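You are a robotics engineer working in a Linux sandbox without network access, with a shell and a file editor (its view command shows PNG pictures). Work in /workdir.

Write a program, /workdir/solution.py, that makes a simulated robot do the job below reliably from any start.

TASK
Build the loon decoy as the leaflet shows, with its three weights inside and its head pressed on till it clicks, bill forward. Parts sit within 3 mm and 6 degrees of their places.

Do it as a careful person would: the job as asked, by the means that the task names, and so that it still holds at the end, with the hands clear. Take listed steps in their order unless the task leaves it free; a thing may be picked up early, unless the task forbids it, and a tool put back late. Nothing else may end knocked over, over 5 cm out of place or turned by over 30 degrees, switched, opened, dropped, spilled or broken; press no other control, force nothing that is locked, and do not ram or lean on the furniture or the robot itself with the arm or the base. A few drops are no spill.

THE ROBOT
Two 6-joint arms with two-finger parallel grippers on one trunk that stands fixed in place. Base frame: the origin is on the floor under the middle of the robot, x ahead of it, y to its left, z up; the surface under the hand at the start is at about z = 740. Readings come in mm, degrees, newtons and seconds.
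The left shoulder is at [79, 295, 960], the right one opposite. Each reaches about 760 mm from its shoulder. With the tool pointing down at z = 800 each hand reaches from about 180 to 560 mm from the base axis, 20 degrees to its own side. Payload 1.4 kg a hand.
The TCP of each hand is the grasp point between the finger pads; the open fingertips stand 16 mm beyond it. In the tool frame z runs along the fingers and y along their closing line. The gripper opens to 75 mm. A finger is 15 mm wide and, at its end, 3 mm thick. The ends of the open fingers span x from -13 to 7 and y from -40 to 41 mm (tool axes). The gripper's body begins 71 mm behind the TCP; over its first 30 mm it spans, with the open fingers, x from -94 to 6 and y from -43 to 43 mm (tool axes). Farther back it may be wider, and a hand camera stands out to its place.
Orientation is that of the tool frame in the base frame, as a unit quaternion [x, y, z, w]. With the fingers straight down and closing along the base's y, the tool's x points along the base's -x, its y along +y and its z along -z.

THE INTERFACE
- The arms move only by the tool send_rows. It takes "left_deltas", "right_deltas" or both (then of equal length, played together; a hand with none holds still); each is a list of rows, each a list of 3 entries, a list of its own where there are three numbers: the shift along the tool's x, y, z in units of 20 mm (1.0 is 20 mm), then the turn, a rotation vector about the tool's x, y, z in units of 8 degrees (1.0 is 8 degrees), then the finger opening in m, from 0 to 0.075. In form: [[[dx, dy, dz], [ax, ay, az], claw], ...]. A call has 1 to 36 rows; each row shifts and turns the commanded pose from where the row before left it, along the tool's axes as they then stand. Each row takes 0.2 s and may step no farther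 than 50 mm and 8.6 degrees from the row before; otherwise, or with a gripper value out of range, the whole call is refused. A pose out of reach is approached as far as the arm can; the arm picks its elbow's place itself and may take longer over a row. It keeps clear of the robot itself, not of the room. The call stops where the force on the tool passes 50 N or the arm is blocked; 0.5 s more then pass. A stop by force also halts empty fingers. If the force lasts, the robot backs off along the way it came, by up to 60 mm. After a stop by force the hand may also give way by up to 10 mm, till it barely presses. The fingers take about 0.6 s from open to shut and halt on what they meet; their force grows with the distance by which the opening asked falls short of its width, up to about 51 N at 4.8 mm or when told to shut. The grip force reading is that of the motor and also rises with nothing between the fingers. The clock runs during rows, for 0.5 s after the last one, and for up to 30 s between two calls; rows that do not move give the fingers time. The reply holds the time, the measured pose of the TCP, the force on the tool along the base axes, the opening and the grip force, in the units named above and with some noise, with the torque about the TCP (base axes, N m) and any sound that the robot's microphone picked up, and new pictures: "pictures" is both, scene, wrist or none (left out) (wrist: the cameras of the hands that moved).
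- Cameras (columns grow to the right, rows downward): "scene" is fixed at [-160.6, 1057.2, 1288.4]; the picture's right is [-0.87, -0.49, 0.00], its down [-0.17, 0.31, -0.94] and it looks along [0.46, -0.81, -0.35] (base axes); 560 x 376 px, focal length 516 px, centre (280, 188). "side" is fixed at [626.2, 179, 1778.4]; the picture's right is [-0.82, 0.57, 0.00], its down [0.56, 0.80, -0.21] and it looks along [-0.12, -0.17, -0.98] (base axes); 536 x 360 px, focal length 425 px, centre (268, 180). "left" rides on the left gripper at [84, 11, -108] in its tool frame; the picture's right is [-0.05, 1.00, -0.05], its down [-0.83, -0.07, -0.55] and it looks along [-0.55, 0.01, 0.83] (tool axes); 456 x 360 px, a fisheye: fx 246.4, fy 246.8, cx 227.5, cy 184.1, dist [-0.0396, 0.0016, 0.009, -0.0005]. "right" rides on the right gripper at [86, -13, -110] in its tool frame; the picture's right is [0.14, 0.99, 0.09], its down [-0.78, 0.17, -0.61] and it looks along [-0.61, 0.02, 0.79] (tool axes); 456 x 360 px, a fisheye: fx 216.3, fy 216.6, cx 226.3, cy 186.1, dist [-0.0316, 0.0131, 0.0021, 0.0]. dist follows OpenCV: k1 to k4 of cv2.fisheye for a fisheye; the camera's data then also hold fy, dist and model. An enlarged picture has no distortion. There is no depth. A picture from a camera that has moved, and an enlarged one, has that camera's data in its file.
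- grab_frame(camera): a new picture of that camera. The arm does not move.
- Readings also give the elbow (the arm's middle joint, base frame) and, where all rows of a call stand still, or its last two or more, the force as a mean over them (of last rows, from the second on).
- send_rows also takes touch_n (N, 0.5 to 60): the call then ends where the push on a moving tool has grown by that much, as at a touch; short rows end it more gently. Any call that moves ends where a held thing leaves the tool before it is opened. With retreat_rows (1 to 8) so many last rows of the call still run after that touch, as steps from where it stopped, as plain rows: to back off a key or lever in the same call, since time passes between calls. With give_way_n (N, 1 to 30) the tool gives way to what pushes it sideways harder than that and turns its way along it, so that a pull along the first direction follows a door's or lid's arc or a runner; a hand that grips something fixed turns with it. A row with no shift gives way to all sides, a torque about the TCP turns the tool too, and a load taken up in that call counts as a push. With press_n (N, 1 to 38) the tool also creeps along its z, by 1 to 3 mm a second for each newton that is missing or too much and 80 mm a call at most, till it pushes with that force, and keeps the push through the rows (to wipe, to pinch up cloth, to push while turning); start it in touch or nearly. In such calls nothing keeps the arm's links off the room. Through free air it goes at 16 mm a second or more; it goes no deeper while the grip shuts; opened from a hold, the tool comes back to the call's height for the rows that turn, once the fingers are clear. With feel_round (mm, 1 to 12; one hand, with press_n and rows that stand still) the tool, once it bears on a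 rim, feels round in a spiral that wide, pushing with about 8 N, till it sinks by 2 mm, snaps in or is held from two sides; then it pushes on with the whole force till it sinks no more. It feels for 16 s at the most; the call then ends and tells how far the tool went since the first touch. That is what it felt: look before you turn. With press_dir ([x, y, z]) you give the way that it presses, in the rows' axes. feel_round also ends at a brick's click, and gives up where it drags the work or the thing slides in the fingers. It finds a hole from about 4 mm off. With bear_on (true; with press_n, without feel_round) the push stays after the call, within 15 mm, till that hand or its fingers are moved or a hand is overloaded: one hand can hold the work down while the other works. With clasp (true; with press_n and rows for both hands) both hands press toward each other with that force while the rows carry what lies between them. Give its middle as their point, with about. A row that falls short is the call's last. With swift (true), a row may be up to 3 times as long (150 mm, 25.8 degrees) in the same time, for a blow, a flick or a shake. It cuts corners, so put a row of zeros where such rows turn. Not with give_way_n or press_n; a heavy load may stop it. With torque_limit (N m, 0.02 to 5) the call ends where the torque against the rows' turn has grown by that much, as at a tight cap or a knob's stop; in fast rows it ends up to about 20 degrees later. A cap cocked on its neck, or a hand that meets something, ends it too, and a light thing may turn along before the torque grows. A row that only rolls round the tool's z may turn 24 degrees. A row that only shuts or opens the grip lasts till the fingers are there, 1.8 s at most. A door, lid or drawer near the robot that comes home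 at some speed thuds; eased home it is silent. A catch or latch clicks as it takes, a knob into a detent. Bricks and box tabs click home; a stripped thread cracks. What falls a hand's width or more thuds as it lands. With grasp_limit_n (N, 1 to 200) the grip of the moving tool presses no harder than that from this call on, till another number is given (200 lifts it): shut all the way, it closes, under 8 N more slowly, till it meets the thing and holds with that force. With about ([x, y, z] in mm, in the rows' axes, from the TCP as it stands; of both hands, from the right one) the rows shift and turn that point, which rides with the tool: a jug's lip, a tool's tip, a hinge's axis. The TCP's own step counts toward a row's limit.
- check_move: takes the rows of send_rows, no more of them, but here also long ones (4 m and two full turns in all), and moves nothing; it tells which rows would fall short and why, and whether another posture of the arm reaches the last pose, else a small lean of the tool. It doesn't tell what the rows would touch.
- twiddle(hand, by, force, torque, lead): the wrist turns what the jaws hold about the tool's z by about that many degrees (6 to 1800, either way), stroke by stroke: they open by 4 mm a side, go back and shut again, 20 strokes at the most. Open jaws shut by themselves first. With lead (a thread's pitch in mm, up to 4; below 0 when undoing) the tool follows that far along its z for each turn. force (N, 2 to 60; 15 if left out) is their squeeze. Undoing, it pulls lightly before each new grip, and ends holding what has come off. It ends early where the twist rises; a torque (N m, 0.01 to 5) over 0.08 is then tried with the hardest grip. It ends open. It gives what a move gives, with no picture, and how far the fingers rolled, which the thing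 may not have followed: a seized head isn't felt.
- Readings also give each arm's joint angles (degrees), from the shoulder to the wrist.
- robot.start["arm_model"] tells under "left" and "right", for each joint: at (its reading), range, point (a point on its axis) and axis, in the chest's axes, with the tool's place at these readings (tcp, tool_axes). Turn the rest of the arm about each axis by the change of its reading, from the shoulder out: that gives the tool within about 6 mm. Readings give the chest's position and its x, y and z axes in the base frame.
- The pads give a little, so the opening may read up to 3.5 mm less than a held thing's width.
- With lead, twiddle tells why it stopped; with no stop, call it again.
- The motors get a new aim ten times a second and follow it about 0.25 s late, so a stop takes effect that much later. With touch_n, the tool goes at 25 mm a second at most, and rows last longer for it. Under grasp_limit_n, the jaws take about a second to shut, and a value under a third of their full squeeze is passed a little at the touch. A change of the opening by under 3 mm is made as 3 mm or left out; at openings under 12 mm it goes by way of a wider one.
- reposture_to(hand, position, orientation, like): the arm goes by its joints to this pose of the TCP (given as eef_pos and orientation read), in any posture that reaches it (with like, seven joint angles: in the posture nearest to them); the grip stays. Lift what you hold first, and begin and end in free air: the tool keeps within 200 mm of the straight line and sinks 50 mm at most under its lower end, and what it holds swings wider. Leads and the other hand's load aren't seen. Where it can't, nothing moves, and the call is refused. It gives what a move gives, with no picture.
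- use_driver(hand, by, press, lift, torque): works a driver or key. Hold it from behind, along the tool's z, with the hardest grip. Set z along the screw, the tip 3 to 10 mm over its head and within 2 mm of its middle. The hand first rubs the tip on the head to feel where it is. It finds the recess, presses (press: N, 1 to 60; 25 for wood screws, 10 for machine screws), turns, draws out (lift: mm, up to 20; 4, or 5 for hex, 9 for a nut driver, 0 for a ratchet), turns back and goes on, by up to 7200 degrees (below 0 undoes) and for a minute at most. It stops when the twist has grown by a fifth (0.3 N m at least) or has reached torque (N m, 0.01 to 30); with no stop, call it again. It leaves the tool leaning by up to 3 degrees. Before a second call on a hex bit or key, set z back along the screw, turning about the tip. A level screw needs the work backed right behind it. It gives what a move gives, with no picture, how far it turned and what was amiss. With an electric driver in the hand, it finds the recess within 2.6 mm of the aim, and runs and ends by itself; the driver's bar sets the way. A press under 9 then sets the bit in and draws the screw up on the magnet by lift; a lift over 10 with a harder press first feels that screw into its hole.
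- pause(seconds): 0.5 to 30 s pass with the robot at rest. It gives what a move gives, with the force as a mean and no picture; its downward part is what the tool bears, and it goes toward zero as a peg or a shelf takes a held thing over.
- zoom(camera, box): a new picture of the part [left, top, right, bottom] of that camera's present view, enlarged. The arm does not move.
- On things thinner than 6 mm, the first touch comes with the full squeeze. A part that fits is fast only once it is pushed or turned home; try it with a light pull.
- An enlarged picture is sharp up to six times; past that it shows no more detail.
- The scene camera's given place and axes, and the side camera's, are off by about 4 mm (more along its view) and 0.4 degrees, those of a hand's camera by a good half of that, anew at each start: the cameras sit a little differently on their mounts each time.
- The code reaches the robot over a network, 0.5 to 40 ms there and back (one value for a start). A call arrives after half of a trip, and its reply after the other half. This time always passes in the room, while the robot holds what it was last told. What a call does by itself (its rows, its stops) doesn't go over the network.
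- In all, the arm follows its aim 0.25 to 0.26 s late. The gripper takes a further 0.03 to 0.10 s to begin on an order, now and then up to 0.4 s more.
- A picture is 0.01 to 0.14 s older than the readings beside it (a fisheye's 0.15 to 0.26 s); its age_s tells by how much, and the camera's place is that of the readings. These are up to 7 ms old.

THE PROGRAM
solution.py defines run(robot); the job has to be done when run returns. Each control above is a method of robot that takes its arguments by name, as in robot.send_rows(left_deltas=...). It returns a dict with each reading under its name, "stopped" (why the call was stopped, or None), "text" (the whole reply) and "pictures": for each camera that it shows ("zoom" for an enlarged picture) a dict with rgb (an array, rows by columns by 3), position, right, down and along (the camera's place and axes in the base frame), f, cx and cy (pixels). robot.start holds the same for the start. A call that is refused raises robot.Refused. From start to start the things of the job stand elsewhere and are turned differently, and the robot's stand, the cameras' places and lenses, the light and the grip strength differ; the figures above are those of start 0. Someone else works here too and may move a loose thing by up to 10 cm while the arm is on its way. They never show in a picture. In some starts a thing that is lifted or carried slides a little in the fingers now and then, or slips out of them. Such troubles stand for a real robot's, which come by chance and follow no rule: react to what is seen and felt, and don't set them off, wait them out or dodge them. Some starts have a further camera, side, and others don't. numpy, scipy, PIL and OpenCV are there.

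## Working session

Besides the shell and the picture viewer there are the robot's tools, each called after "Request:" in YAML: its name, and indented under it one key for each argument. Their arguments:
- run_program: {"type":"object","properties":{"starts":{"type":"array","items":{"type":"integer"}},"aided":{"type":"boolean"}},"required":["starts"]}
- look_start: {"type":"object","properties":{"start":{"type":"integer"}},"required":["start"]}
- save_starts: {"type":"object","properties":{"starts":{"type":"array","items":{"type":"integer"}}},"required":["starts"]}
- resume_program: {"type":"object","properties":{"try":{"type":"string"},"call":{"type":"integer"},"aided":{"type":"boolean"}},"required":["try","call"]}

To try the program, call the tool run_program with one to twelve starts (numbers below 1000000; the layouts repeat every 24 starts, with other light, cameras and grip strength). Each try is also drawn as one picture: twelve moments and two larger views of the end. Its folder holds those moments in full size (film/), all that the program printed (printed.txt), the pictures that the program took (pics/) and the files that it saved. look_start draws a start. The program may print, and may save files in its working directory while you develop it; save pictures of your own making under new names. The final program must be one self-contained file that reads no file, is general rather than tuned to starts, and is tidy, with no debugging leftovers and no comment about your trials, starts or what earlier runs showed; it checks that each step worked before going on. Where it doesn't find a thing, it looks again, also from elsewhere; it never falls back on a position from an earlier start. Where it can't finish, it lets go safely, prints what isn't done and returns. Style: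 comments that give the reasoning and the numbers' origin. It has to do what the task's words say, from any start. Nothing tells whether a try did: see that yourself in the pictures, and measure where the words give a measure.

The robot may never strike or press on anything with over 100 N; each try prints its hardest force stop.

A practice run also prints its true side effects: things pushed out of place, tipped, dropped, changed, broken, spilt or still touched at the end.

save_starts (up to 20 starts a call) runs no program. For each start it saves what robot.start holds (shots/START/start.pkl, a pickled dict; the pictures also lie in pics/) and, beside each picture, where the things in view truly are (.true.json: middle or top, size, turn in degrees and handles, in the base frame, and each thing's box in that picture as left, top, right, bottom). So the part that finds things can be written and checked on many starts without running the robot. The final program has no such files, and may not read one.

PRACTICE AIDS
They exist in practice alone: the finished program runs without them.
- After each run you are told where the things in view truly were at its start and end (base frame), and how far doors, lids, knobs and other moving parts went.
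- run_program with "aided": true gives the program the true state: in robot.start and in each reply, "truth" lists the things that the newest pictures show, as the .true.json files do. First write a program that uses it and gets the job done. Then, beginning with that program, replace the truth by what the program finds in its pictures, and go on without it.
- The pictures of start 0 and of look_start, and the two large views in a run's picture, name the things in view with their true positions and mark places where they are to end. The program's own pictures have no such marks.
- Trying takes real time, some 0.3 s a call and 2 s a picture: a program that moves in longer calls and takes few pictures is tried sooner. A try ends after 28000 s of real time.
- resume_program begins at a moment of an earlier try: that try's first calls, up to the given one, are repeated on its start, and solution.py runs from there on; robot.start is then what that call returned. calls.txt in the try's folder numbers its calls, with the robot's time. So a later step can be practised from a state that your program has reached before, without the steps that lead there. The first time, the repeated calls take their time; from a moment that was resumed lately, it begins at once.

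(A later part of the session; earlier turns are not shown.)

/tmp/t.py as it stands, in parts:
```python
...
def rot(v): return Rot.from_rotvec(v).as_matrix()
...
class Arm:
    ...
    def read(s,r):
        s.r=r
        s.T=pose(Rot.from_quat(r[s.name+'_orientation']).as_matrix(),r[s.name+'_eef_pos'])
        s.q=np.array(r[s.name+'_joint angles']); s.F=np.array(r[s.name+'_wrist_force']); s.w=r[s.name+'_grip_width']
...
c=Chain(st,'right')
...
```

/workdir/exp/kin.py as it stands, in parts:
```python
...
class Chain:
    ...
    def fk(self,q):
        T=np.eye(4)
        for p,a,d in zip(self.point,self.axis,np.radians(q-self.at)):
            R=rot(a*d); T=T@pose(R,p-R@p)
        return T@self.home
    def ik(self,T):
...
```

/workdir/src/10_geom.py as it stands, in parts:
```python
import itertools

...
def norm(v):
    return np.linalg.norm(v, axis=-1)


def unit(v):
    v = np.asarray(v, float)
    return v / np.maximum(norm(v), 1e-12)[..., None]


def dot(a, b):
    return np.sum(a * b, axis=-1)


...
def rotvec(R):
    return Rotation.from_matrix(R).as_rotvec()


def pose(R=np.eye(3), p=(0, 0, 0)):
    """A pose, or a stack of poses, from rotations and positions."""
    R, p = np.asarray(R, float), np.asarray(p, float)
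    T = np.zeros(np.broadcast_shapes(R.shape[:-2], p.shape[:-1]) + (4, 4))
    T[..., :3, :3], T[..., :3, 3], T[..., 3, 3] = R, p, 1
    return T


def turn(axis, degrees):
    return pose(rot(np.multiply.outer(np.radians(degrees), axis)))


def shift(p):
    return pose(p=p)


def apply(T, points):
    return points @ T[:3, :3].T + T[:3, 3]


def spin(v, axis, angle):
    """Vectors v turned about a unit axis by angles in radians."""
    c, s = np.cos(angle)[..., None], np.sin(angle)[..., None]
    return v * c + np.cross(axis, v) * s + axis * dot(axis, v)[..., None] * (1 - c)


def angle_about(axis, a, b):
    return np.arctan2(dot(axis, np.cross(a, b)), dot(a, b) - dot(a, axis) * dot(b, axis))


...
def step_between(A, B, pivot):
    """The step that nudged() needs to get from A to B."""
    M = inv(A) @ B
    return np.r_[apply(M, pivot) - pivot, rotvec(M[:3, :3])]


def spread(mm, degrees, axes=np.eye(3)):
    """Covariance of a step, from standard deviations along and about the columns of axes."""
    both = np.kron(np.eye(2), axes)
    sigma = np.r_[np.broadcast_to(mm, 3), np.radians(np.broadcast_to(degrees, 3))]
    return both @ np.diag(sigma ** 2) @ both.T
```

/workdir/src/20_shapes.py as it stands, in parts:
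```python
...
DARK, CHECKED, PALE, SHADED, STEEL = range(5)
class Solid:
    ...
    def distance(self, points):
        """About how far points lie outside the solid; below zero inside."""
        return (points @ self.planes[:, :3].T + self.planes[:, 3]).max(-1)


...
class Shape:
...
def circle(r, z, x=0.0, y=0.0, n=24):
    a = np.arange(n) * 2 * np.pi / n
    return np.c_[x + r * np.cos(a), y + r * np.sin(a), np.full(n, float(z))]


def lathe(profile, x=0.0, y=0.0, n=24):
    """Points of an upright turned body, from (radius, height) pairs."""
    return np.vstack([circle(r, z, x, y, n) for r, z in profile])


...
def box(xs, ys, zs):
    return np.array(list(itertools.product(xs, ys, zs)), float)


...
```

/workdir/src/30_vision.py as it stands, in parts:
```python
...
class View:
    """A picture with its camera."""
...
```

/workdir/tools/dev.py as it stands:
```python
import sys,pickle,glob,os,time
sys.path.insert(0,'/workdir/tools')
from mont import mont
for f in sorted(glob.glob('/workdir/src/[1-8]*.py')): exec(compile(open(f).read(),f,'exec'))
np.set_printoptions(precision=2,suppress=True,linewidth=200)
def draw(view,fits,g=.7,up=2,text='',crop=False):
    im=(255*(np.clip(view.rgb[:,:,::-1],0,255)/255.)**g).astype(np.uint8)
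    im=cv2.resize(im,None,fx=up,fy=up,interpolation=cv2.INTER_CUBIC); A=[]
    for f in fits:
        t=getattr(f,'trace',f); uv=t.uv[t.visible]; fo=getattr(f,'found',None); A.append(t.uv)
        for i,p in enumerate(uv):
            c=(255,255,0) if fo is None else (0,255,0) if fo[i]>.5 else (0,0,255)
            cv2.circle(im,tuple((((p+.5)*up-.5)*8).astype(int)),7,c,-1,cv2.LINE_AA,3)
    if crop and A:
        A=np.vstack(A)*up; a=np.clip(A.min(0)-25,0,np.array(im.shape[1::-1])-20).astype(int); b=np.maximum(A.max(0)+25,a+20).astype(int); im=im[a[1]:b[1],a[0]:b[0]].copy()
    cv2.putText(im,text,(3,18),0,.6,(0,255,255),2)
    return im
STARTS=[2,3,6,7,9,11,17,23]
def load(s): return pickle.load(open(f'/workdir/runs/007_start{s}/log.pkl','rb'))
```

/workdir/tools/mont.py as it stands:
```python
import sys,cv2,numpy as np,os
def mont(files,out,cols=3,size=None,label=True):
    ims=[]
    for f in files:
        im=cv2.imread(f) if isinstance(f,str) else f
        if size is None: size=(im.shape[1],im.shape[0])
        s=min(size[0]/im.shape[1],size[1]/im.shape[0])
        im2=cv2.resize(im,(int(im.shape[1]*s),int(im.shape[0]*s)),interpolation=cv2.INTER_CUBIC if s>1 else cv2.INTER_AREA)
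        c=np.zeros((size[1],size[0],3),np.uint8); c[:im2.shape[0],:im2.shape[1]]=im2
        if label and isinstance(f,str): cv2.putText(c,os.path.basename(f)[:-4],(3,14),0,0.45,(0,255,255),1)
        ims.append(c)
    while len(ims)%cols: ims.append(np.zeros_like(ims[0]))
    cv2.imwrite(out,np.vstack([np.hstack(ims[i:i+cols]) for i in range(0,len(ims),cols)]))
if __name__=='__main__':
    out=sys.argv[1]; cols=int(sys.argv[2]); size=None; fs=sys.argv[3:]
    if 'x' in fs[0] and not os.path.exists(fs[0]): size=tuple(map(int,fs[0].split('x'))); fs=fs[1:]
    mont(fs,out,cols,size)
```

View /workdir/v/a.png

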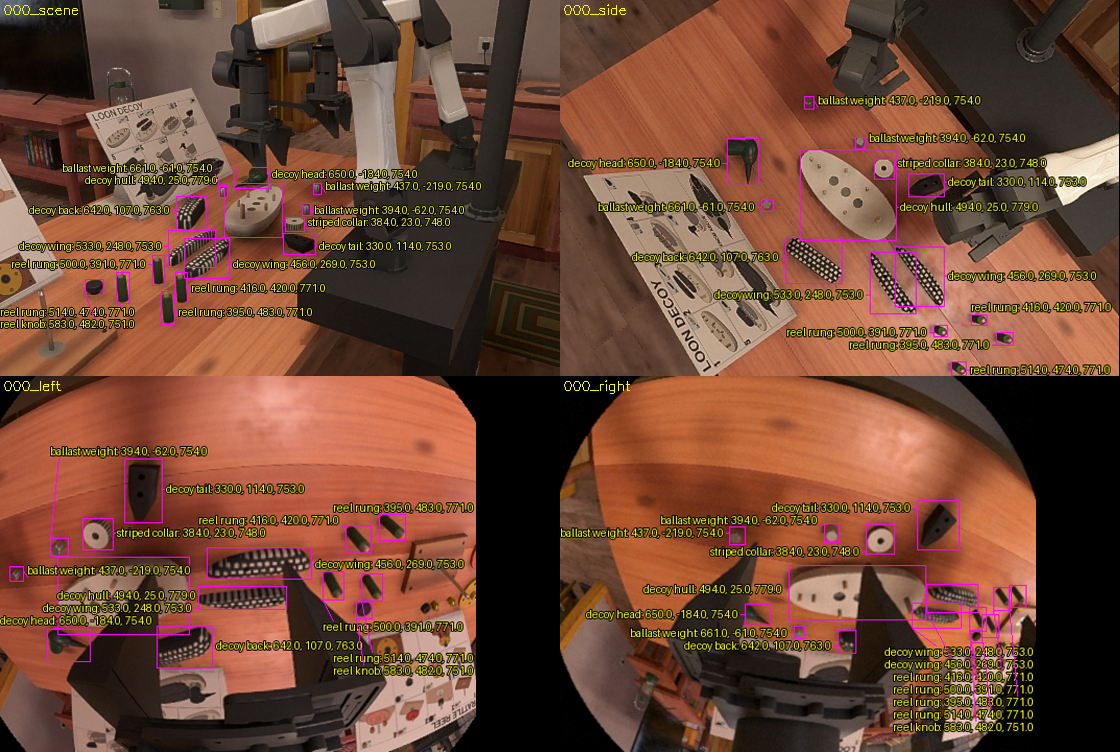

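```bash
cd /workdir && cat > tools/armerr2.py <<'EOF'
exec(open('/workdir/tools/dev.py').read())
sys.path.insert(0,'/workdir/exp'); import old
from scipy.optimize import least_squares
D=pickle.load(open('/workdir/exp/armerr.pkl','rb'))
for s in STARTS:
  if s==9: continue
  for side in ('left','right'):
    d=[x for x in D if x['s']==s and x['side']==side and x['sup']>.7]
    if len(d)<6: continue
    ch=d[0]['chain']
    def res(p,raw=False):
        out=[]
        for x in d:
            q=ch.ik(x['T'])[0]
            C=ch.fk(q+p[:6])@inv(x['T'])@x['cam']@pose(rot(np.radians(p[9:12])),p[6:9])
            e=step_between(x['P'],inv(C)@x['G'],x['centre'])
            cov=np.linalg.inv(x['W']+1e-6*np.eye(6))+spread(1.0,.4)
            out.append(np.r_[e[:3],np.degrees(e[3:])] if raw else np.linalg.cholesky(inv(cov)).T@e)
        if raw: return np.array(out)
        return np.r_[np.concatenate(out),p[:6]/2.5,p[6:9]/2.5,p[9:12]/.25]
    r=least_squares(res,np.zeros(12),loss='soft_l1'); E=res(r.x,True); E0=res(r.x*0,True)
    big=[x['name'] in('hull','wing','back') for x in d]
    print(s,side[0],len(d),'before',np.sqrt((E0[:,:3]**2).mean(0)),'after',np.sqrt((E[:,:3]**2).mean(0)),np.sqrt((E[big,3:]**2).mean(0)),'off',r.x[:6],r.x[6:9])
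EOF
python3 tools/armerr2.py
```

```text
2 l 7 before [7.42 3.1  3.06] after [1.88 0.72 1.05] [1.41 0.6  0.54] off [-0.13  1.53 -2.32  2.37  1.24 -0.78] [-2.69  1.42 -0.22]
2 r 9 before [4.99 4.66 4.98] after [1.36 1.79 0.72] [0.89 0.08 0.19] off [ 0.12  0.91 -1.01  1.25  1.47  1.19] [ 0.19 -1.58  1.06]
3 l 8 before [10.62  7.27  2.94] after [4.19 0.9  1.16] [0.98 0.28 0.22] off [-0.99  1.55 -1.88  2.53 -0.23  1.75] [-0.65  2.75 -3.55]
3 r 8 before [10.04  7.47  3.81] after [3.47 2.2  0.84] [0.88 0.14 0.15] off [-1.15  2.22 -3.38  4.03 -1.18  1.12] [-0.63 -0.92 -0.84]
6 r 11 before [2.75 1.88 3.26] after [1.2  1.27 1.02] [1.3  0.28 0.24] off [ 0.43 -0.32  1.23 -1.96  0.35 -1.04] [ 0.9   0.4  -5.87]
7 r 12 before [2.79 3.88 1.94] after [0.88 0.97 0.81] [1.13 0.3  0.31] off [ 0.22 -0.13  0.58 -0.85  0.71 -0.53] [-3.32  0.44  0.39]
11 l 7 before [2.61 5.72 1.02] after [2.28 0.91 1.04] [0.89 0.46 0.34] off [-1.33  0.17 -0.45  0.99 -1.48 -0.16] [-1.72  0.61  1.12]
11 r 9 before [ 6.03 11.69  6.74] after [3.7  1.84 1.  ] [0.78 0.54 0.24] off [ 0.2   2.01 -3.45  3.79  2.88 -2.  ] [ 0.1  -1.53  4.86]
17 l 7 before [3.17 6.28 3.66] after [2.24 0.7  1.54] [1.08 0.48 0.24] off [ 1.21 -0.46  1.22 -2.07  1.56 -0.81] [-0.39 -0.37 -5.06]
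17 r 9 before [4.16 4.14 6.54] after [1.16 0.72 1.23] [0.64 0.2  0.2 ] off [ 0.44  0.3   0.05 -0.29  1.05 -0.01] [-0.86  0.88  6.41]
23 l 7 before [3.18 1.15 3.97] after [2.37 0.74 1.17] [0.92 0.89 0.23] off [-0.29  0.3   0.13  0.14 -0.34 -2.29] [0.83 1.5  2.16]
23 r 9 before [12.35  4.05  6.04] after [4.06 4.23 1.29] [0.39 0.28 0.26] off [-0.24  2.82 -4.99  5.27  1.52  0.72] [-0.64 -1.51  4.7 ]
```

```bash
cd /workdir && cat > tools/armerr2.py <<'EOF'
exec(open('/workdir/tools/dev.py').read())
sys.path.insert(0,'/workdir/exp'); import old
from scipy.optimize import least_squares
D=pickle.load(open('/workdir/exp/armerr.pkl','rb'))
M={'joint':[2.5]*6+[2.5]*3+[.25]*3+[.01]*9,'joint+base':[2.5]*6+[2.5]*3+[.25]*3+[15]*3+[.01]*6,'tool':[.01]*6+[2.5]*3+[.25]*3+[.01]*3+[3]*3+[.01]*3,
'joint+tool':[.7]*6+[2.5]*3+[.25]*3+[.01]*3+[3]*3+[.01]*3,'world':[.01]*6+[2.5]*3+[.25]*3+[5]*3+[.01]*3+[3]*3,'world+tool':[.01]*6+[2.5]*3+[.25]*3+[5]*3+[2]*3+[2]*3}
for nm,S in M.items():
 S=np.array(S);A=[]
 for s in STARTS:
  if s==9: continue
  for side in ('left','right'):
    d=[x for x in D if x['s']==s and x['side']==side and x['sup']>.7]
    if len(d)<8: continue
    ch=d[0]['chain']
    def res(p,raw=False):
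        out=[];u=p;p=p*S
        for x in d:
            q=ch.ik(x['T'])[0]; F=ch.fk(q+p[:6]); F[:3,:3]=rot(np.radians(p[18:21]))@F[:3,:3]@rot(np.radians(p[15:18]))
            C=shift(p[12:15])@F@inv(x['T'])@x['cam']@pose(rot(np.radians(p[9:12])),p[6:9])
            e=step_between(x['P'],inv(C)@x['G'],x['centre'])
            cov=np.linalg.inv(x['W']+1e-6*np.eye(6))+spread(1.0,.4)
            out.append(np.r_[e[:3],np.degrees(e[3:])] if raw else np.linalg.cholesky(inv(cov)).T@e)
        if raw: return np.array(out)
        return np.r_[np.concatenate(out),u]
    r=least_squares(res,np.zeros(21),loss='soft_l1',max_nfev=15); E=res(r.x,True)
    A.append(np.r_[r.cost,np.sqrt((E**2).mean(0))])
    if nm in('joint+base','world+tool'): print('  ',s,side[0],(r.x*S)[S>.3].round(1))
 print(nm,np.mean(A,0))
EOF
python3 tools/armerr2.py
```

```text
joint [33.71  2.5   1.74  1.01  0.79  0.47  0.96]
   2 r [ 0.6  0.2 -0.4  1.9  1.3  1.7  0.4 -1.  -0.5  6.6 -2.9 -5. ]
   3 l [-0.4  0.3 -1.2  3.9 -0.6  2.3 -1.5  1.3 -3.4  9.6  3.4 -5.9]
   3 r [ 0.2  0.6 -0.8  3.8 -1.2  2.4 -1.5 -0.6 -0.2 13.9 -6.9 -2. ]
   6 r [ 0.4  0.   0.2 -2.1  0.6 -1.1  0.7 -0.2 -5.6 -6.6  0.3 -1. ]
   7 r [ 0.1 -0.4  0.5 -0.4  0.8 -0.6 -3.5  1.5 -0.9  1.2  1.1 -4. ]
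   11 r [ 0.4  0.8 -2.   4.5  2.9 -1.9 -0.6  2.6 -0.   8.2  3.3 -9.5]
   17 r [ 0.6 -0.1  0.2 -0.1  1.   0.1 -0.9  4.8  1.4  2.  -0.8 -8.4]
   23 r [ 0.1  0.1 -0.9  4.5  1.2  1.1 -2.1  1.6  1.3 13.3  0.4 -8.2]
joint+base [19.9   1.38  0.73  0.89  0.66  0.44  0.96]
tool [108.22   5.52   4.42   2.3    2.01   1.57   0.93]
joint+tool [38.49  2.43  1.85  1.01  0.84  0.55  0.95]
world [48.9   3.3   2.38  2.06  0.78  0.63  0.95]
   2 r [ 1.1 -0.4 -1.   0.2 -4.2 -5.   0.1  0.1  3.1 -1.9  0.8  2. ]
   3 l [-3.7  1.7 -3.5 -0.2 10.7 -4.7  0.7 -0.3  0.2  0.8  2.9  3. ]
   3 r [ 3.8 -1.1 -0.2  1.4 -7.3 -2.4 -0.9  0.6  0.9 -0.   2.8 -1.3]
   6 r [-0.1 -0.3 -3.  -0.7  2.   0.3  0.1 -0.5  0.2 -0.4 -2.1  1.7]
   7 r [-4.   0.6  0.8  0.4  0.3 -1.3 -0.  -0.  -0.8 -0.9 -0.8 -0.1]
   11 r [ 0.1  0.3 -3.7  1.1 -5.4 -8.1 -0.1  1.1  1.7 -4.1  0.8  3.8]
   17 r [-1.1  4.3  2.7  0.3  0.5 -7.5 -0.1  0.2 -0.6 -0.9 -0.4 -0.2]
   23 r [-0.6  2.3 -2.9  4.8 -8.  -6.7 -0.3  0.3  1.4 -2.6  2.5  0.5]
world+tool [47.23  3.27  2.34  2.07  0.78  0.58  0.95]
```

```bash
cd /workdir
cat exp/shape_finger.json; cat > /tmp/a.py <<'EOF'
exec(open('/workdir/tools/dev.py').read())
ims=[]
for s in (2,3,7,11):
    L=load(s)
    for g in L['grip'][:3]:
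        v=View(g['zoom']); im=draw(v,[],g=.5,text=f"{s} w{g['w']}"); ims.append(im)
mont(ims,'/workdir/v/a.png',3,(520,380))
EOF
python3 /tmp/a.py
```

```text
{"xa0": -3.921310507444578, "xb0": 6.911677061455038, "ya0": 0.0019873726460417542, "yb0": 2.331256055457218, "z0": 14.558126342576715, "xa1": -15.798770557540246, "xb1": 7.018817762412808, "ya1": -0.07569723975139617, "yb1": 4.285420175052605, "z1": 1.0219697029408452, "xa2": -37.728273542833925, "xb2": 7.445277308864292, "ya2": 1.3509226245868813, "yb2": 9.877389135239296, "z2": -23.566338481190567}
```

View /workdir/v/a.png

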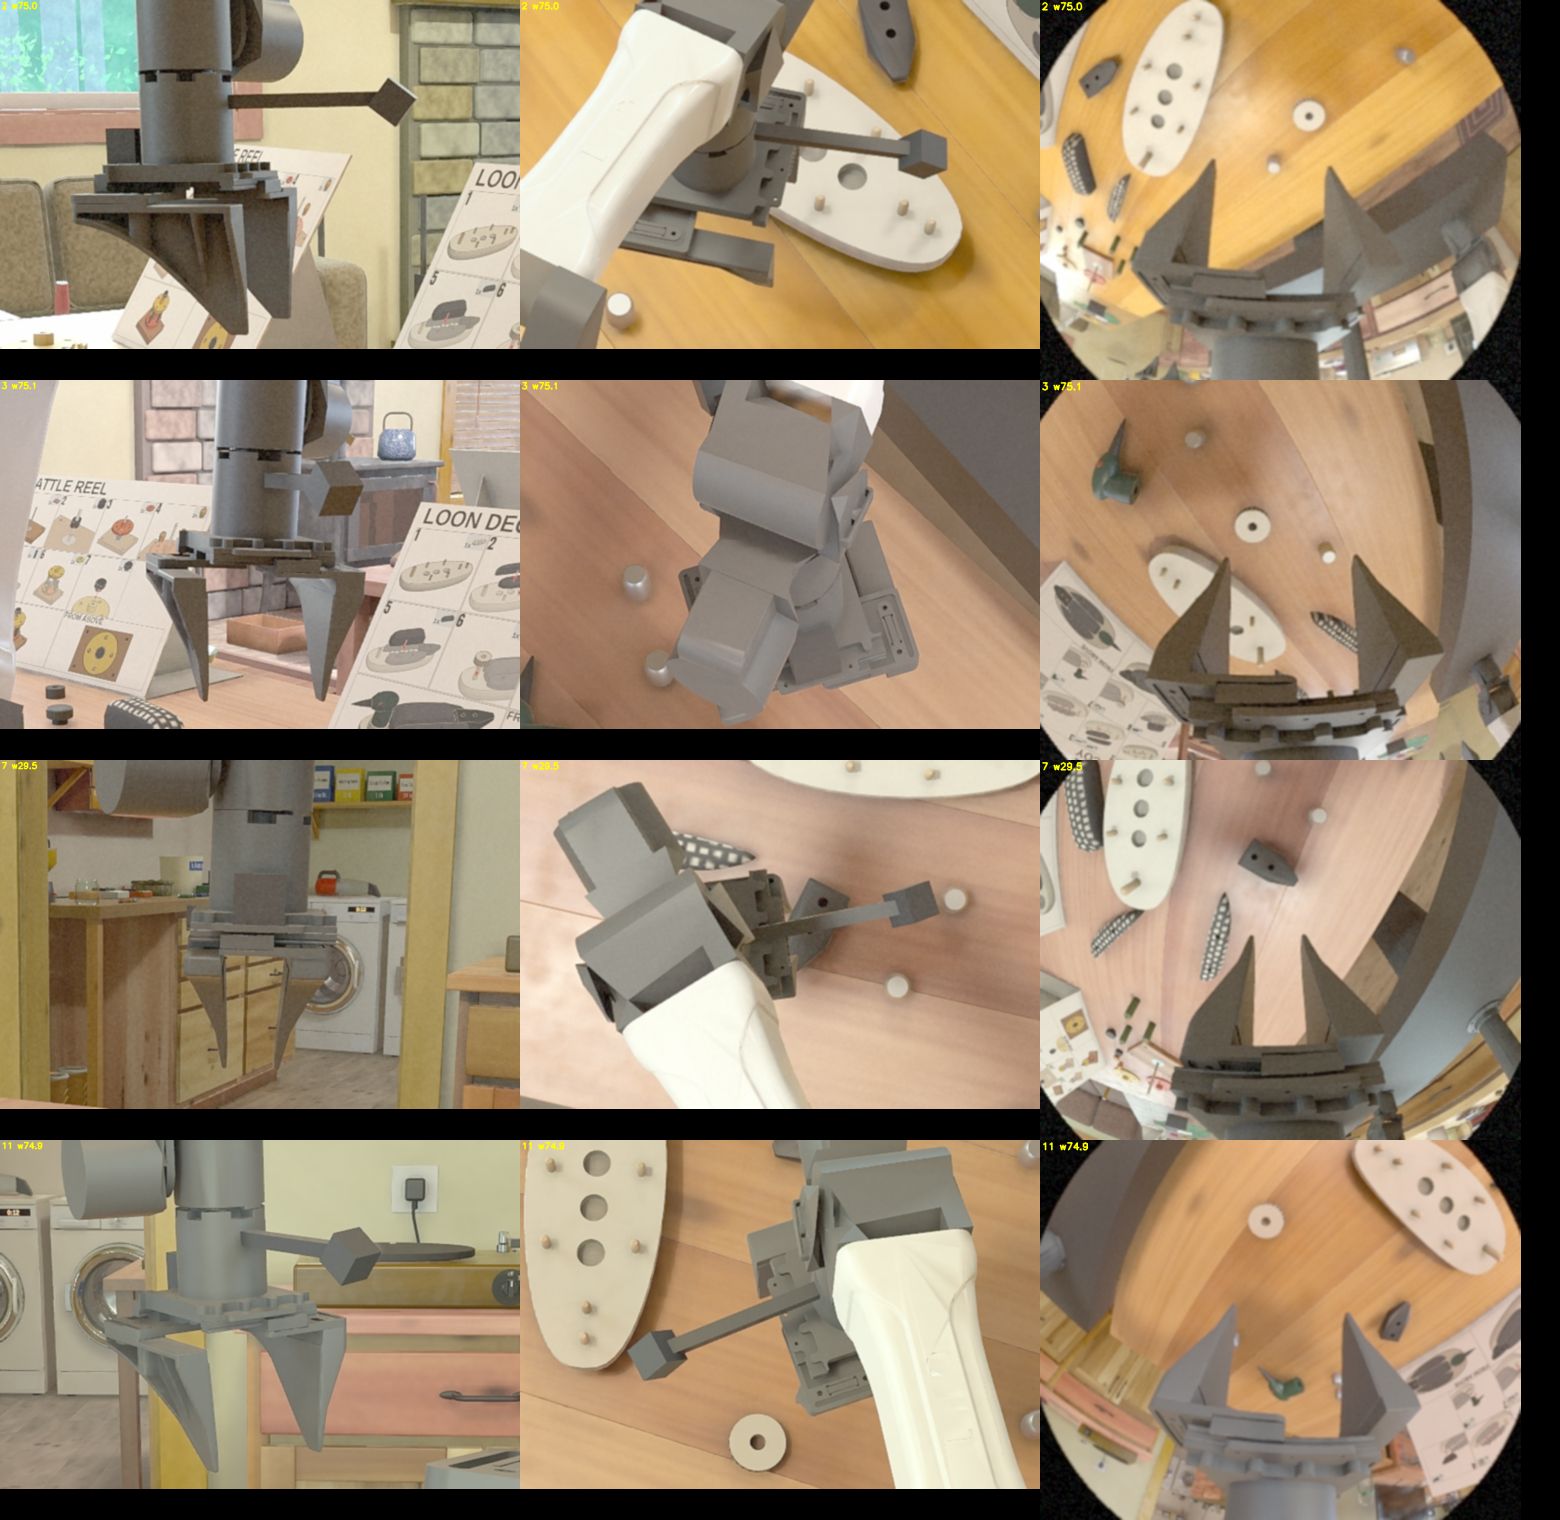

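```bash
cd /workdir && cat >> src/20_shapes.py <<'EOF'
# Sections of the finger on the tool's +y side, from its tip: z, x from, x to, y from, y to.
FINGER = ((14.6, -3.9, 6.9, 0, 2.3), (1, -15.8, 7, 0, 4.3), (-23.6, -37.7, 7.5, 1.35, 9.9),
          (-52, -58, 9.8, 2, 25), (-62, -94, 9.8, 2, 27))


@functools.lru_cache(None)
def fingers(opening):
    """Both fingers in the tool's frame. Only their lower halves are known well enough to trace."""
    solids = []
    for side in (1, -1):
        sections = [box((x0, x1), (opening / 2 + y0, opening / 2 + y1), [z]) * [1, side, 1]
                    for z, x0, x1, y0, y1 in FINGER]
        solids += [Solid(np.vstack(sections[i:i + 2]), DARK, i < 2) for i in range(4)]
    return Shape(solids + [Solid(box((-94, 6), (-50, 50), (-170, -60)), DARK, False)])


def hand_points(opening):
    """Points on the hand and its camera, in the tool's frame, to keep clear of things."""
    table = np.array(FINGER)
    points = []
    for z in (16, 11, 6, 1, -5, -11, -17, -24, -33, -42, -52):
        _, x0, x1, y0, y1 = (np.interp(-z, -table[:, 0], column) for column in table.T)
        xs = np.linspace(x0, x1, int((x1 - x0) / 11) + 2)
        points.append(box(xs, opening / 2 + np.array([y0, y1]), [z]))
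    points.append(box((-94, -76), opening / 2 + np.array([2, 25]), [-54]))
    points.append(box(np.linspace(-90, 6, 6), (10, 30, 50), [-66]))
    points.append(box((78, 106), (0, 25), (-102, -130)))
    points.append(box((-80, -44, -8), (0, 36), (-120, -190)))
    points = np.vstack(points)
    return np.vstack([points, points * [1, -1, 1]])


EOF
sed -i 's/^import itertools/import functools\nimport itertools/' src/10_geom.py
cat > src/40_chain.py <<'EOF'
# ---------------------------------------------------------------------------
# An arm's kinematics: a turret, three parallel joints, the wrist's yaw and the roll.
# ---------------------------------------------------------------------------
class Chain:
    def __init__(self, start, side):
        model, real = start["arm_model"][side], [0, 1, 3, 4, 5, 6]  # the third joint is fixed
        chest = pose(np.array(start["chest axes"]).T, start["chest position"])
        self.at, self.range = np.array(model["at"])[real], np.array(model["range"])[real]
        self.point = apply(chest, np.array(model["point"])[real])
        self.axis = unit(np.array(model["axis"])[real] @ chest[:3, :3].T)
        self.home = chest @ pose(np.array(model["tool_axes"]).T, model["tcp"])
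        self.home[:3, :3] = rot(rotvec(self.home[:3, :3]))
        self.wrist = self.point[5] + self.axis[5] * dot(self.point[4] - self.point[5], self.axis[5])

    def forward(self, joints):
        """The tool's pose at these joint angles (degrees)."""
        T = np.eye(4)
        for point, axis, change in zip(self.point, self.axis, np.moveaxis(joints - self.at, -1, 0)):
            R = turn(axis, change)[..., :3, :3]
            T = T @ pose(R, point - R @ point)
        return T @ self.home

    def inverse(self, T):
        """Joint angles for tool poses, and by how many mm the arm could still stretch there."""
        p, a, level = self.point, self.axis, self.axis[1]
        change = T[..., :3, :3] @ self.home[:3, :3].T
        wrist = T[..., :3, 3] + change @ (self.wrist - self.home[:3, 3]) - p[0]
        turret = angle_about(a[0], self.wrist - p[0], wrist)

        # With the turret turned back, the wrist's three angles follow from the tool's axes.
        wrist = p[0] + spin(wrist, a[0], -turret)
        roll_axis, yaw_axis = (spin(change @ a[i], a[0], -turret) for i in (5, 4))
        yaw = np.arcsin(np.clip(dot(level, roll_axis), -1, 1)) - np.arcsin(dot(level, a[5]))
        yaw = yaw * np.sign(dot(level, np.cross(a[4], a[5])))
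        pitch = angle_about(level, spin(a[5], a[4], yaw), roll_axis)
        roll = angle_about(a[5], a[4], spin(spin(yaw_axis, level, -pitch), a[4], -yaw))

        # Upper arm and forearm form a triangle with the line from shoulder to wrist.
        line = wrist + spin(p[3] - self.wrist, level, pitch) - p[1]
        upper, fore = p[2] - p[1], p[3] - p[2]
        bend = angle_about(level, upper, fore)
        cosine = (dot(line, line) - dot(upper, upper) - dot(fore, fore)) / 2 / norm(upper) / norm(fore)
        elbow = np.sign(bend) * np.arccos(np.clip(cosine, -1, 1)) - bend
        shoulder = angle_about(level, upper + spin(fore, level, elbow), line)
        angles = np.stack([turret, shoulder, elbow, pitch - shoulder - elbow, yaw, roll], -1)
        middle = self.range.mean(1)
        joints = (self.at + np.degrees(angles) - middle + 180) % 360 - 180 + middle
        return joints, norm(upper) + norm(fore) - norm(line)

    def slack(self, joints, stretch):
        """How far the arm is from its nearest limit, in degrees of a joint or mm of stretch."""
        room = np.minimum(joints - self.range[:, 0], self.range[:, 1] - joints).min(-1)
        return np.minimum(room, stretch)


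EOF
cat > tools/layouts.py <<'EOF'
import json
def truth(s):
    th={}
    for f in sorted(glob.glob(f'/workdir/shots/{s}/pics/*.true.json')):
        for t in json.load(open(f))['things']: th[(t['name'],tuple(t['centre']))]=t
    return list(th.values())
def start(s): return pickle.load(open(f'/workdir/shots/{s}/start.pkl','rb'))
EOF
cat > /tmp/a.py <<'EOF'
exec(open('/workdir/tools/dev.py').read()); exec(open('/workdir/tools/layouts.py').read())
st=start(0); c=Chain(st,'left'); print(c.point,c.axis,c.range); q=c.at+np.random.uniform(-10,10,(3,6)); print(c.inverse(c.forward(q))[0]-q)
ims=[]
for s in range(24):
    im=np.full((330,520,3),255,np.uint8); P=lambda p:(int((750-p[1])*.4),int((950-p[0])*.4))
    for y in (300,-300):
        for r in (510,): cv2.circle(im,P((60,y)),int(r*.4),(200,200,200),1)
    for t in truth(s):
        a=np.radians(t['yaw']); d=np.array([np.cos(a),np.sin(a)]); e=np.array([-d[1],d[0]]); c=np.array(t['centre'][:2]); L,W=t['size'][0]/2,t['size'][1]/2
        n=t['name'].split()[-1]; col=dict(hull=(0,160,220),wing=(0,0,0),back=(200,0,0),tail=(200,0,200),head=(0,0,255),weight=(120,120,120),collar=(200,200,0)).get(n,(0,180,0))
        cv2.polylines(im,[np.array([P(c+i*L*d+j*W*e) for i,j in((1,1),(1,-1),(-1,-1),(-1,1))])],True,col,2)
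        if n in('hull','wing','tail','head'): cv2.line(im,P(c),P(c-L*d),col,1)
        if s==0: print(t['name'],t['size'])
    cv2.putText(im,str(s),(490,320),0,.6,(0,0,0),2); ims.append(im)
mont(ims,'/workdir/v/a.png',4,(520,330))
EOF
python3 /tmp/a.py
```

```text
[[  59.9  300.1  919.1]
 [  79.3  295.3  960. ]
 [ 125.   283.9 1219.8]
 [ 369.7  223.1 1212.4]
 [ 408.3  213.5 1138.5]
 [ 370.1  223.2 1103.1]] [[ 0.    0.   -1.  ]
 [ 0.24  0.97  0.  ]
 [ 0.24  0.97  0.  ]
 [ 0.24  0.97  0.  ]
 [ 0.97 -0.24  0.  ]
 [-0.   -0.    1.  ]] [[-148.  173.]
 [ -88.  118.]
 [   2.  175.]
 [ -88.   88.]
 [   2.  178.]
 [-118.  118.]]
[[-0.  0.  0. -0. -0. -0.]
 [ 0.  0.  0. -0.  0.  0.]
 [-0. -0. -0.  0. -0. -0.]]
decoy hull [269.0, 114.0, 77.0]
decoy wing [163.0, 33.0, 24.0]
decoy wing [163.0, 33.0, 24.0]
ballast weight [22.0, 22.0, 27.0]
ballast weight [22.0, 22.0, 27.0]
ballast weight [22.0, 22.0, 27.0]
decoy back [137.0, 41.0, 45.0]
decoy tail [79.0, 39.0, 24.0]
striped collar [45.0, 45.0, 16.0]
decoy head [111.0, 39.0, 69.0]
reel rung [19.0, 19.0, 60.0]
reel rung [19.0, 19.0, 60.0]
reel rung [19.0, 19.0, 60.0]
reel rung [19.0, 19.0, 60.0]
reel knob [32.0, 32.0, 20.0]
```

View /workdir/v/a.png

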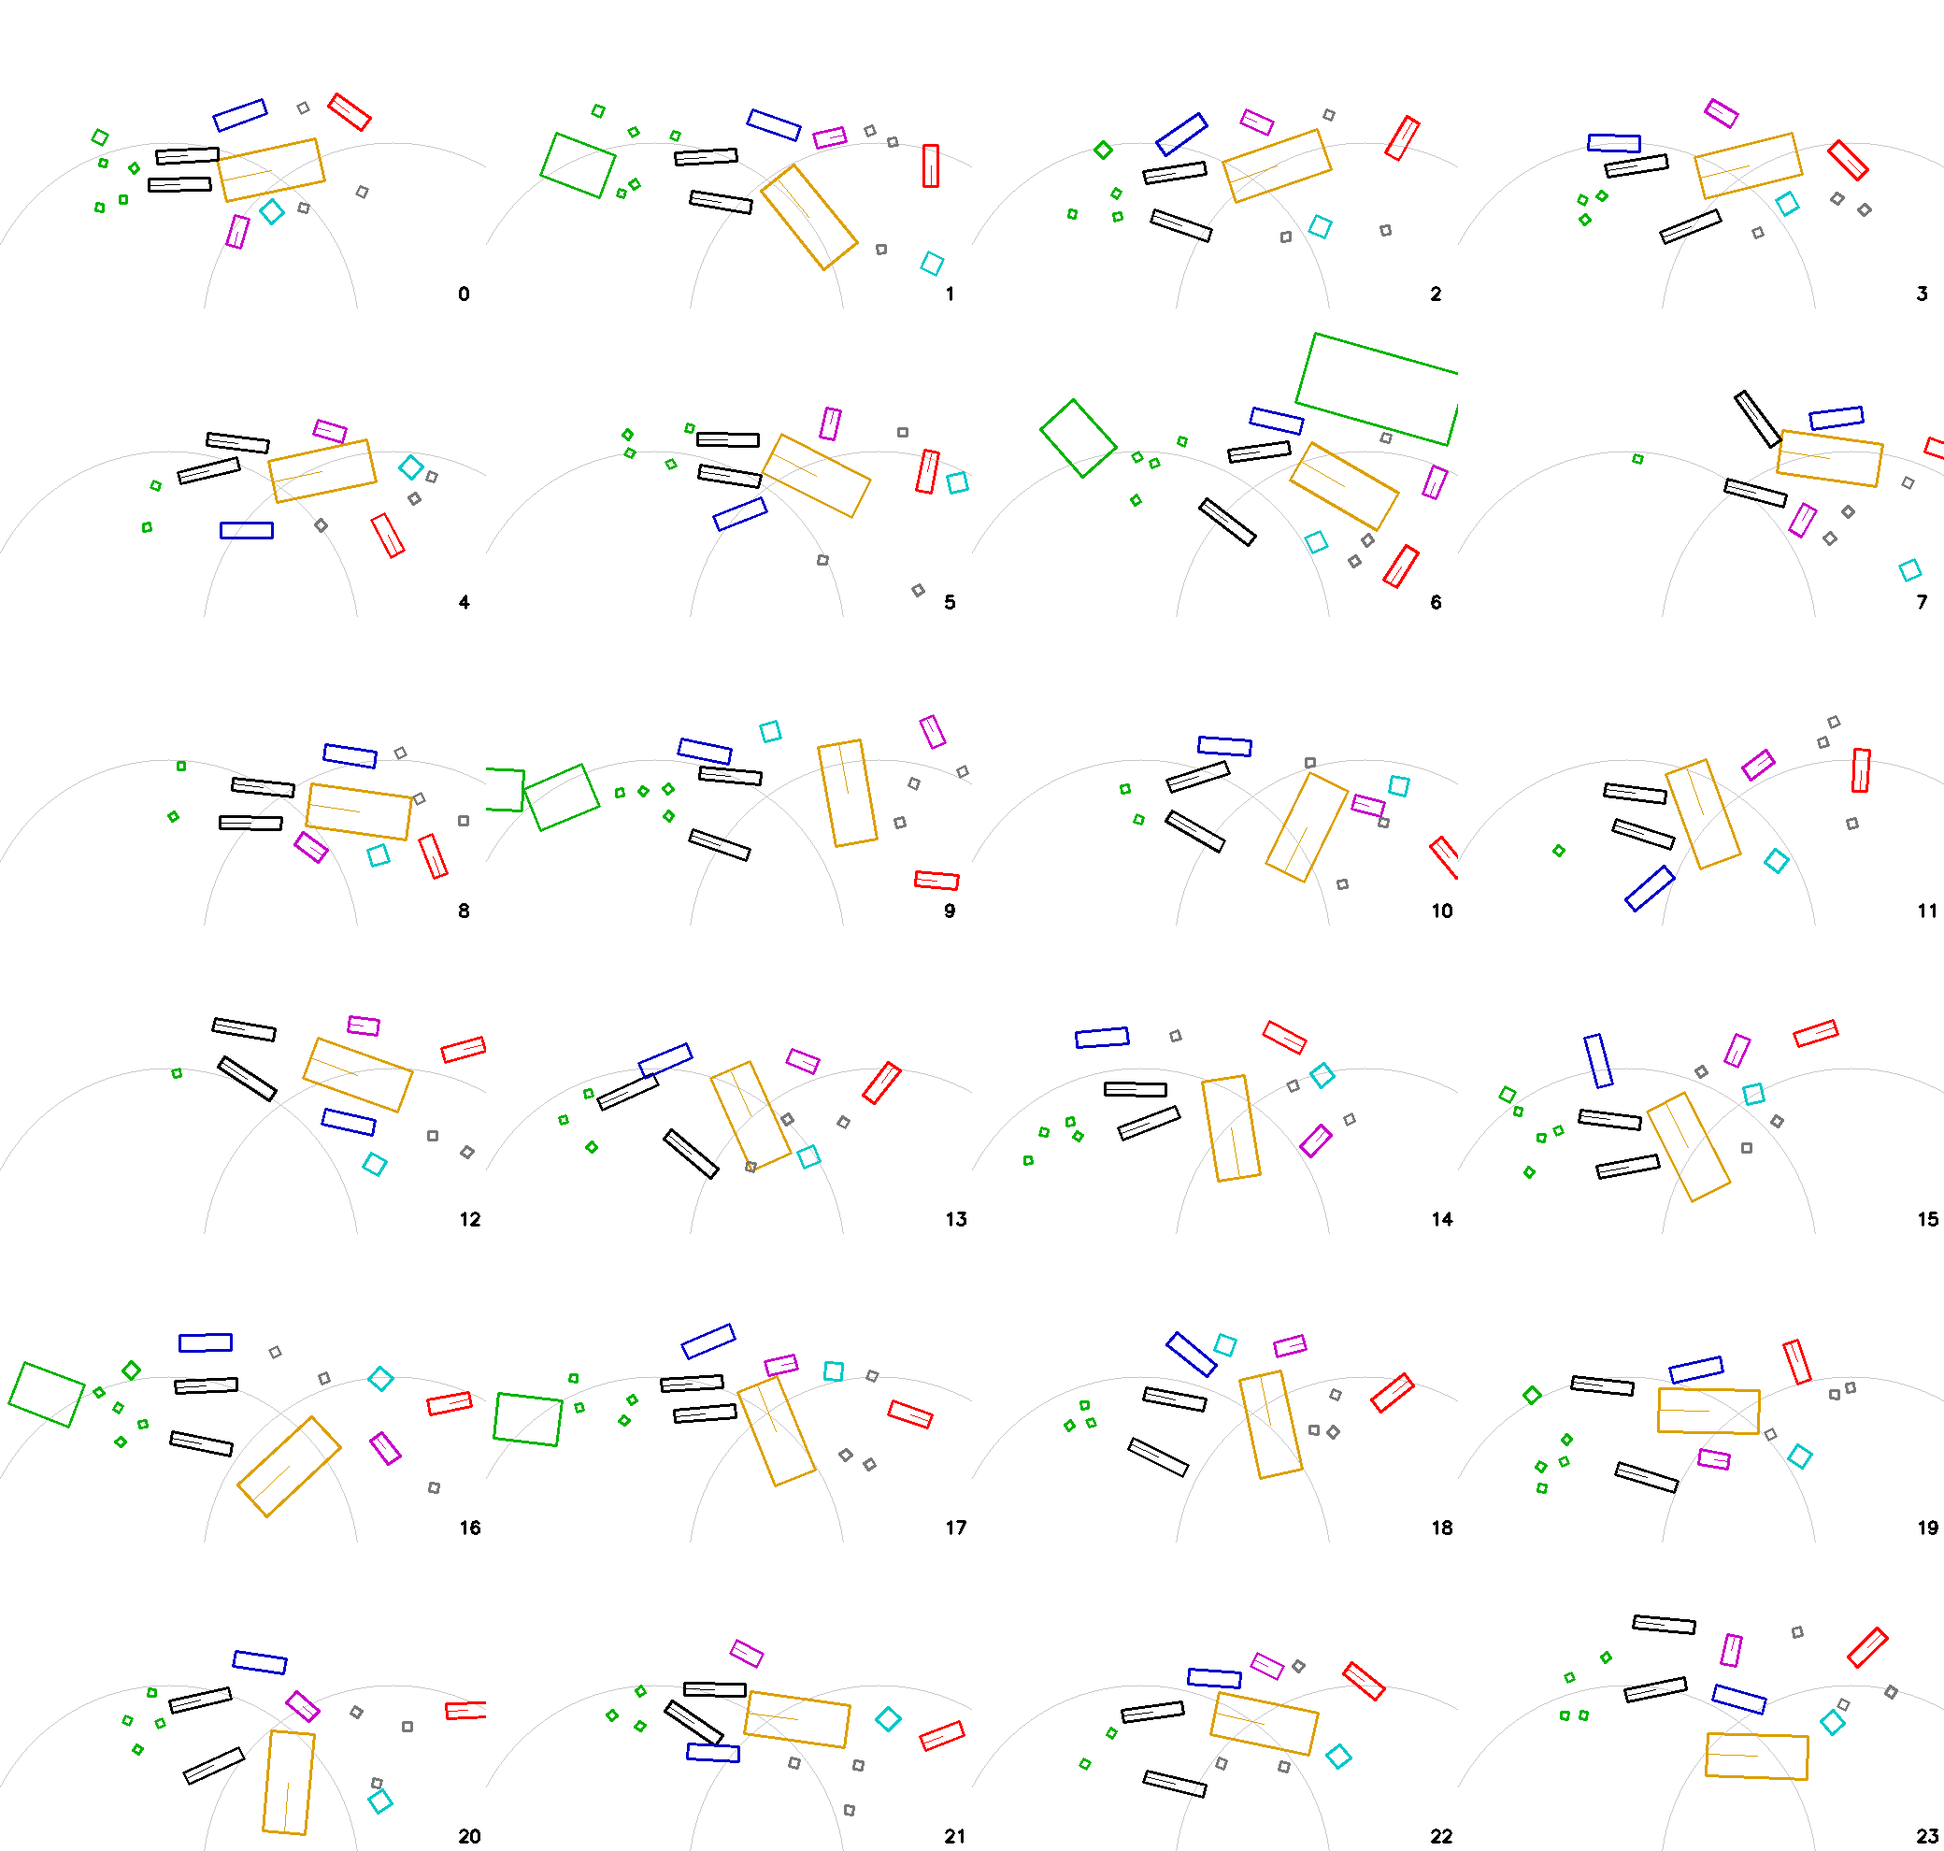

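```bash
cd /workdir && cat > exp/reach.py <<'EOF'
exec(open('/workdir/tools/dev.py').read()); exec(open('/workdir/tools/layouts.py').read())
DOWN=turn(Y,180)
def grasps(xs,yaws,tilts,tips,rolls=(0,),y=0):
    x,yaw,tilt,tip,roll=np.array(list(itertools.product(xs,yaws,tilts,tips,rolls)),float).T
    t=np.radians(tilt); z=tip+6*np.cos(t)+7*np.abs(np.sin(t))+24*np.abs(np.sin(np.radians(roll)))
    return shift(np.c_[x,x*0+y,z])@turn(Z,yaw)@turn(X,roll)@turn(Y,-tilt)@DOWN@shift([0,0,-10]),np.c_[x,yaw,tilt,tip,roll]
TI=range(-25,51,5)
def GR(rolls=(0,)): return dict(wing=(32,grasps((-40,-25,-10,5),(0,180),TI,(3,),rolls)),back=(41.4,grasps((-25,0,25),(0,180),TI,(26,),rolls)),tail=(38.7,grasps((-20,-10,0),(0,180),TI,(3,8),rolls)),
  weight=(22,grasps((0,),range(0,360,15),TI,(14,))),collar=(45,grasps((0,),range(0,360,15),TI,(3,))),head=(38,grasps((-4,),(0,180),TI,(35,))))
G0=GR(); G1=GR((-25,-20,-15,-10,-5,5,10,15,20,25))
def clearance(pts,things,z0):
    out=np.minimum((pts[...,2]-z0).min(1),12)
    for sh,T in things:
        q=apply(inv(T),pts); m=np.all((q>sh.points.min(0)-12)&(q<sh.points.max(0)+12),-1)
        if m.any():
            d=np.full(m.shape,12.); d[m]=np.min([s.distance(q[m]) for s in sh.solids],0); out=np.minimum(out,d.min(1))
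    return out
def feas(ch,P,G,w,things,z0):
    T=P@G; sl=np.minimum(ch.slack(*ch.inverse(T)),ch.slack(*ch.inverse(shift([0,0,60])@T))); ok=sl>4
    if ok.any():
        pts=hand_points(w); c=clearance(np.einsum('nij,pj->npi',T[ok,:3,:3],pts)+T[ok,None,:3,3],things,z0); ok[ok]=c>1.5
    return ok
if __name__=='__main__':
 for s in range(24):
    st=start(s); chs=[Chain(st,k) for k in('left','right')]; tr=truth(s); z0=tr[0]['foot_top_z'][0]; W=[]
    for t in tr:
        n=t['name'].split()[-1]; T=shift([*t['centre'][:2],z0])@turn(Z,t['yaw'])
        if n=='head': T=shift([*t['centre'][:2],z0+19])@turn(Z,t['yaw'])@turn(X,90)@shift([31,0,-35])
        if n=='rung': sh=Shape([Solid(lathe([(9.5,0),(9.5,60)]),DARK)])
        elif n in G0 or n=='hull': sh=SHAPES[n+'+'*(n=='wing')]
        else: continue
        W.append([n,sh,T])
    H=[w for w in W if w[0]=='hull'][0][2]; out=f'{s:2d} '
    seats=dict(wing=[(14.9,39.5,41),(14.9,-39.5,41)],weight=[(x,0,27) for x in WELLS],tail=[(110.2,0,41)],back=[(2,0,41)],collar=[(-95,0,41)],head=[(-95,0,57)])
    for n in seats:
        for w,seat in zip([w for w in W if w[0]==n],seats[n]):
            o=[(a[1],a[2]) for a in W if a is not w]; wd,(G,par)=G0[n]; S=H@shift(seat)
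            pk=np.array([feas(c,w[2],G,wd+14,o,z0) for c in chs]); 
            sym=range(0,360,15) if n in('weight','collar') else (0,180) if n=='back' else (0,)
            pl=np.array([feas(c,S,G,wd+6,o,z0) for c in chs])
            if len(sym)>1:
                key=np.c_[par[:,0]*np.cos(np.radians(par[:,1])),par[:,2:]].round(); same=(key[:,None]==key[None]).all(-1); pl=(pl.astype(int)@same)>0
            f=lambda m:'-' if not m.any() else str(int(np.abs(par[m.any(0),2]).min()))
            if n=='head': out+=f' head:{f(pl)}'
            elif (pk&pl).any(): out+=f' {n[:2]}{f(pk&pl)}'
            else:
                out+=f' {n[:2].upper()}[{f(pk)}/{f(pl)}'
                if not pk.any():
                    G,par=G1[n][1]; pk=np.array([feas(c,w[2],G,wd+14,o,z0) for c in chs]).any(0); out+=' roll'+(str(np.abs(par[pk,4]).min()) if pk.any() else 'NO')
                out+=']'
            w[2]=S
            if n=='wing': w[1]=SHAPES['wing+' if seat[1]>0 else 'wing-']
    print(out)
EOF
time python3 exp/reach.py
```

```text
 0  wi20 wi0 WE[45/-] WE[0/-] WE[0/-] ta0 ba45 co0 head:0
 1  WI[0/0] wi0 WE[0/-] WE[5/-] WE[0/-] TA[-/0 roll5.0] ba40 co0 head:5
 2  wi30 wi20 WE[0/-] WE[0/-] WE[30/-] TA[-/0 roll10.0] ba25 co0 head:10
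 3  wi30 wi5 WE[0/-] WE[0/-] WE[0/-] TA[-/0 rollNO] ba20 co10 head:10
 4  WI[-/45 roll5.0] wi30 WE[0/-] WE[0/-] WE[0/-] TA[-/0 rollNO] ba0 co0 head:10
 5  WI[-/5 roll5.0] wi30 WE[0/-] WE[0/-] WE[20/-] ta30 ba0 co20 head:25
 6  WI[30/0] wi5 WE[10/-] WE[0/-] WE[0/-] ta0 BA[-/0 roll5.0] co0 head:10
 7  WI[-/15 roll10.0] wi0 WE[0/-] WE[0/-] WE[0/-] ta0 BA[-/0 roll20.0] co0 head:10
 8  wi25 wi10 WE[0/-] WE[0/-] WE[0/-] ta0 ba0 co0 head:0
 9  wi40 wi10 WE[0/-] WE[0/-] WE[0/-] ta35 BA[-/0 roll10.0] CO[40/15] head:20
10  wi10 wi25 WE[0/-] WE[0/-] WE[0/-] ta0 BA[-/0 roll10.0] co0 head:0
11  wi0 wi0 WE[35/-] WE[0/-] WE[15/-] TA[35/0] ba0 co0 head:10
12  WI[-/0 rollNO] wi35 WE[0/-] WE[0/-] WE[0/-] TA[-/0 roll20.0] ba0 co25 head:35
13  wi0 wi0 WE[0/-] WE[0/-] WE[0/-] TA[20/0] ba0 co0 head:20
14  wi0 wi0 WE[0/-] WE[30/-] WE[0/-] TA[0/10] BA[-/0 roll20.0] co0 head:0
15  wi0 wi0 WE[0/-] WE[0/-] WE[0/-] TA[30/0] ba10 co15 head:0
16  wi0 wi0 WE[40/-] WE[0/-] WE[10/-] ta0 BA[-/0 roll20.0] co0 head:0
17  wi0 wi0 WE[0/-] WE[0/-] WE[0/-] ta50 ba50 co20 head:25
18  wi15 wi0 WE[0/-] WE[0/-] WE[0/-] TA[-/0 roll25.0] ba50 CO[40/20] head:25
19  wi0 wi0 WE[0/-] WE[0/-] WE[0/-] TA[0/5] ba10 co10 head:0
20  wi0 wi0 WE[0/-] WE[0/-] WE[0/-] ta10 BA[-/0 roll15.0] co0 head:0
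21  wi50 wi40 WE[0/-] WE[0/-] WE[0/-] TA[-/0 roll15.0] ba15 co15 head:5
22  wi35 wi0 WE[0/-] WE[0/-] WE[25/-] ta40 BA[-/0 roll5.0] co20 head:0
23  WI[-/0 rollNO] wi0 WE[45/-] WE[0/-] WE[0/-] TA[-/0 roll10.0] ba20 co0 head:0
real	0m22.860s
user	0m43.287s
sys	0m1.633s
```

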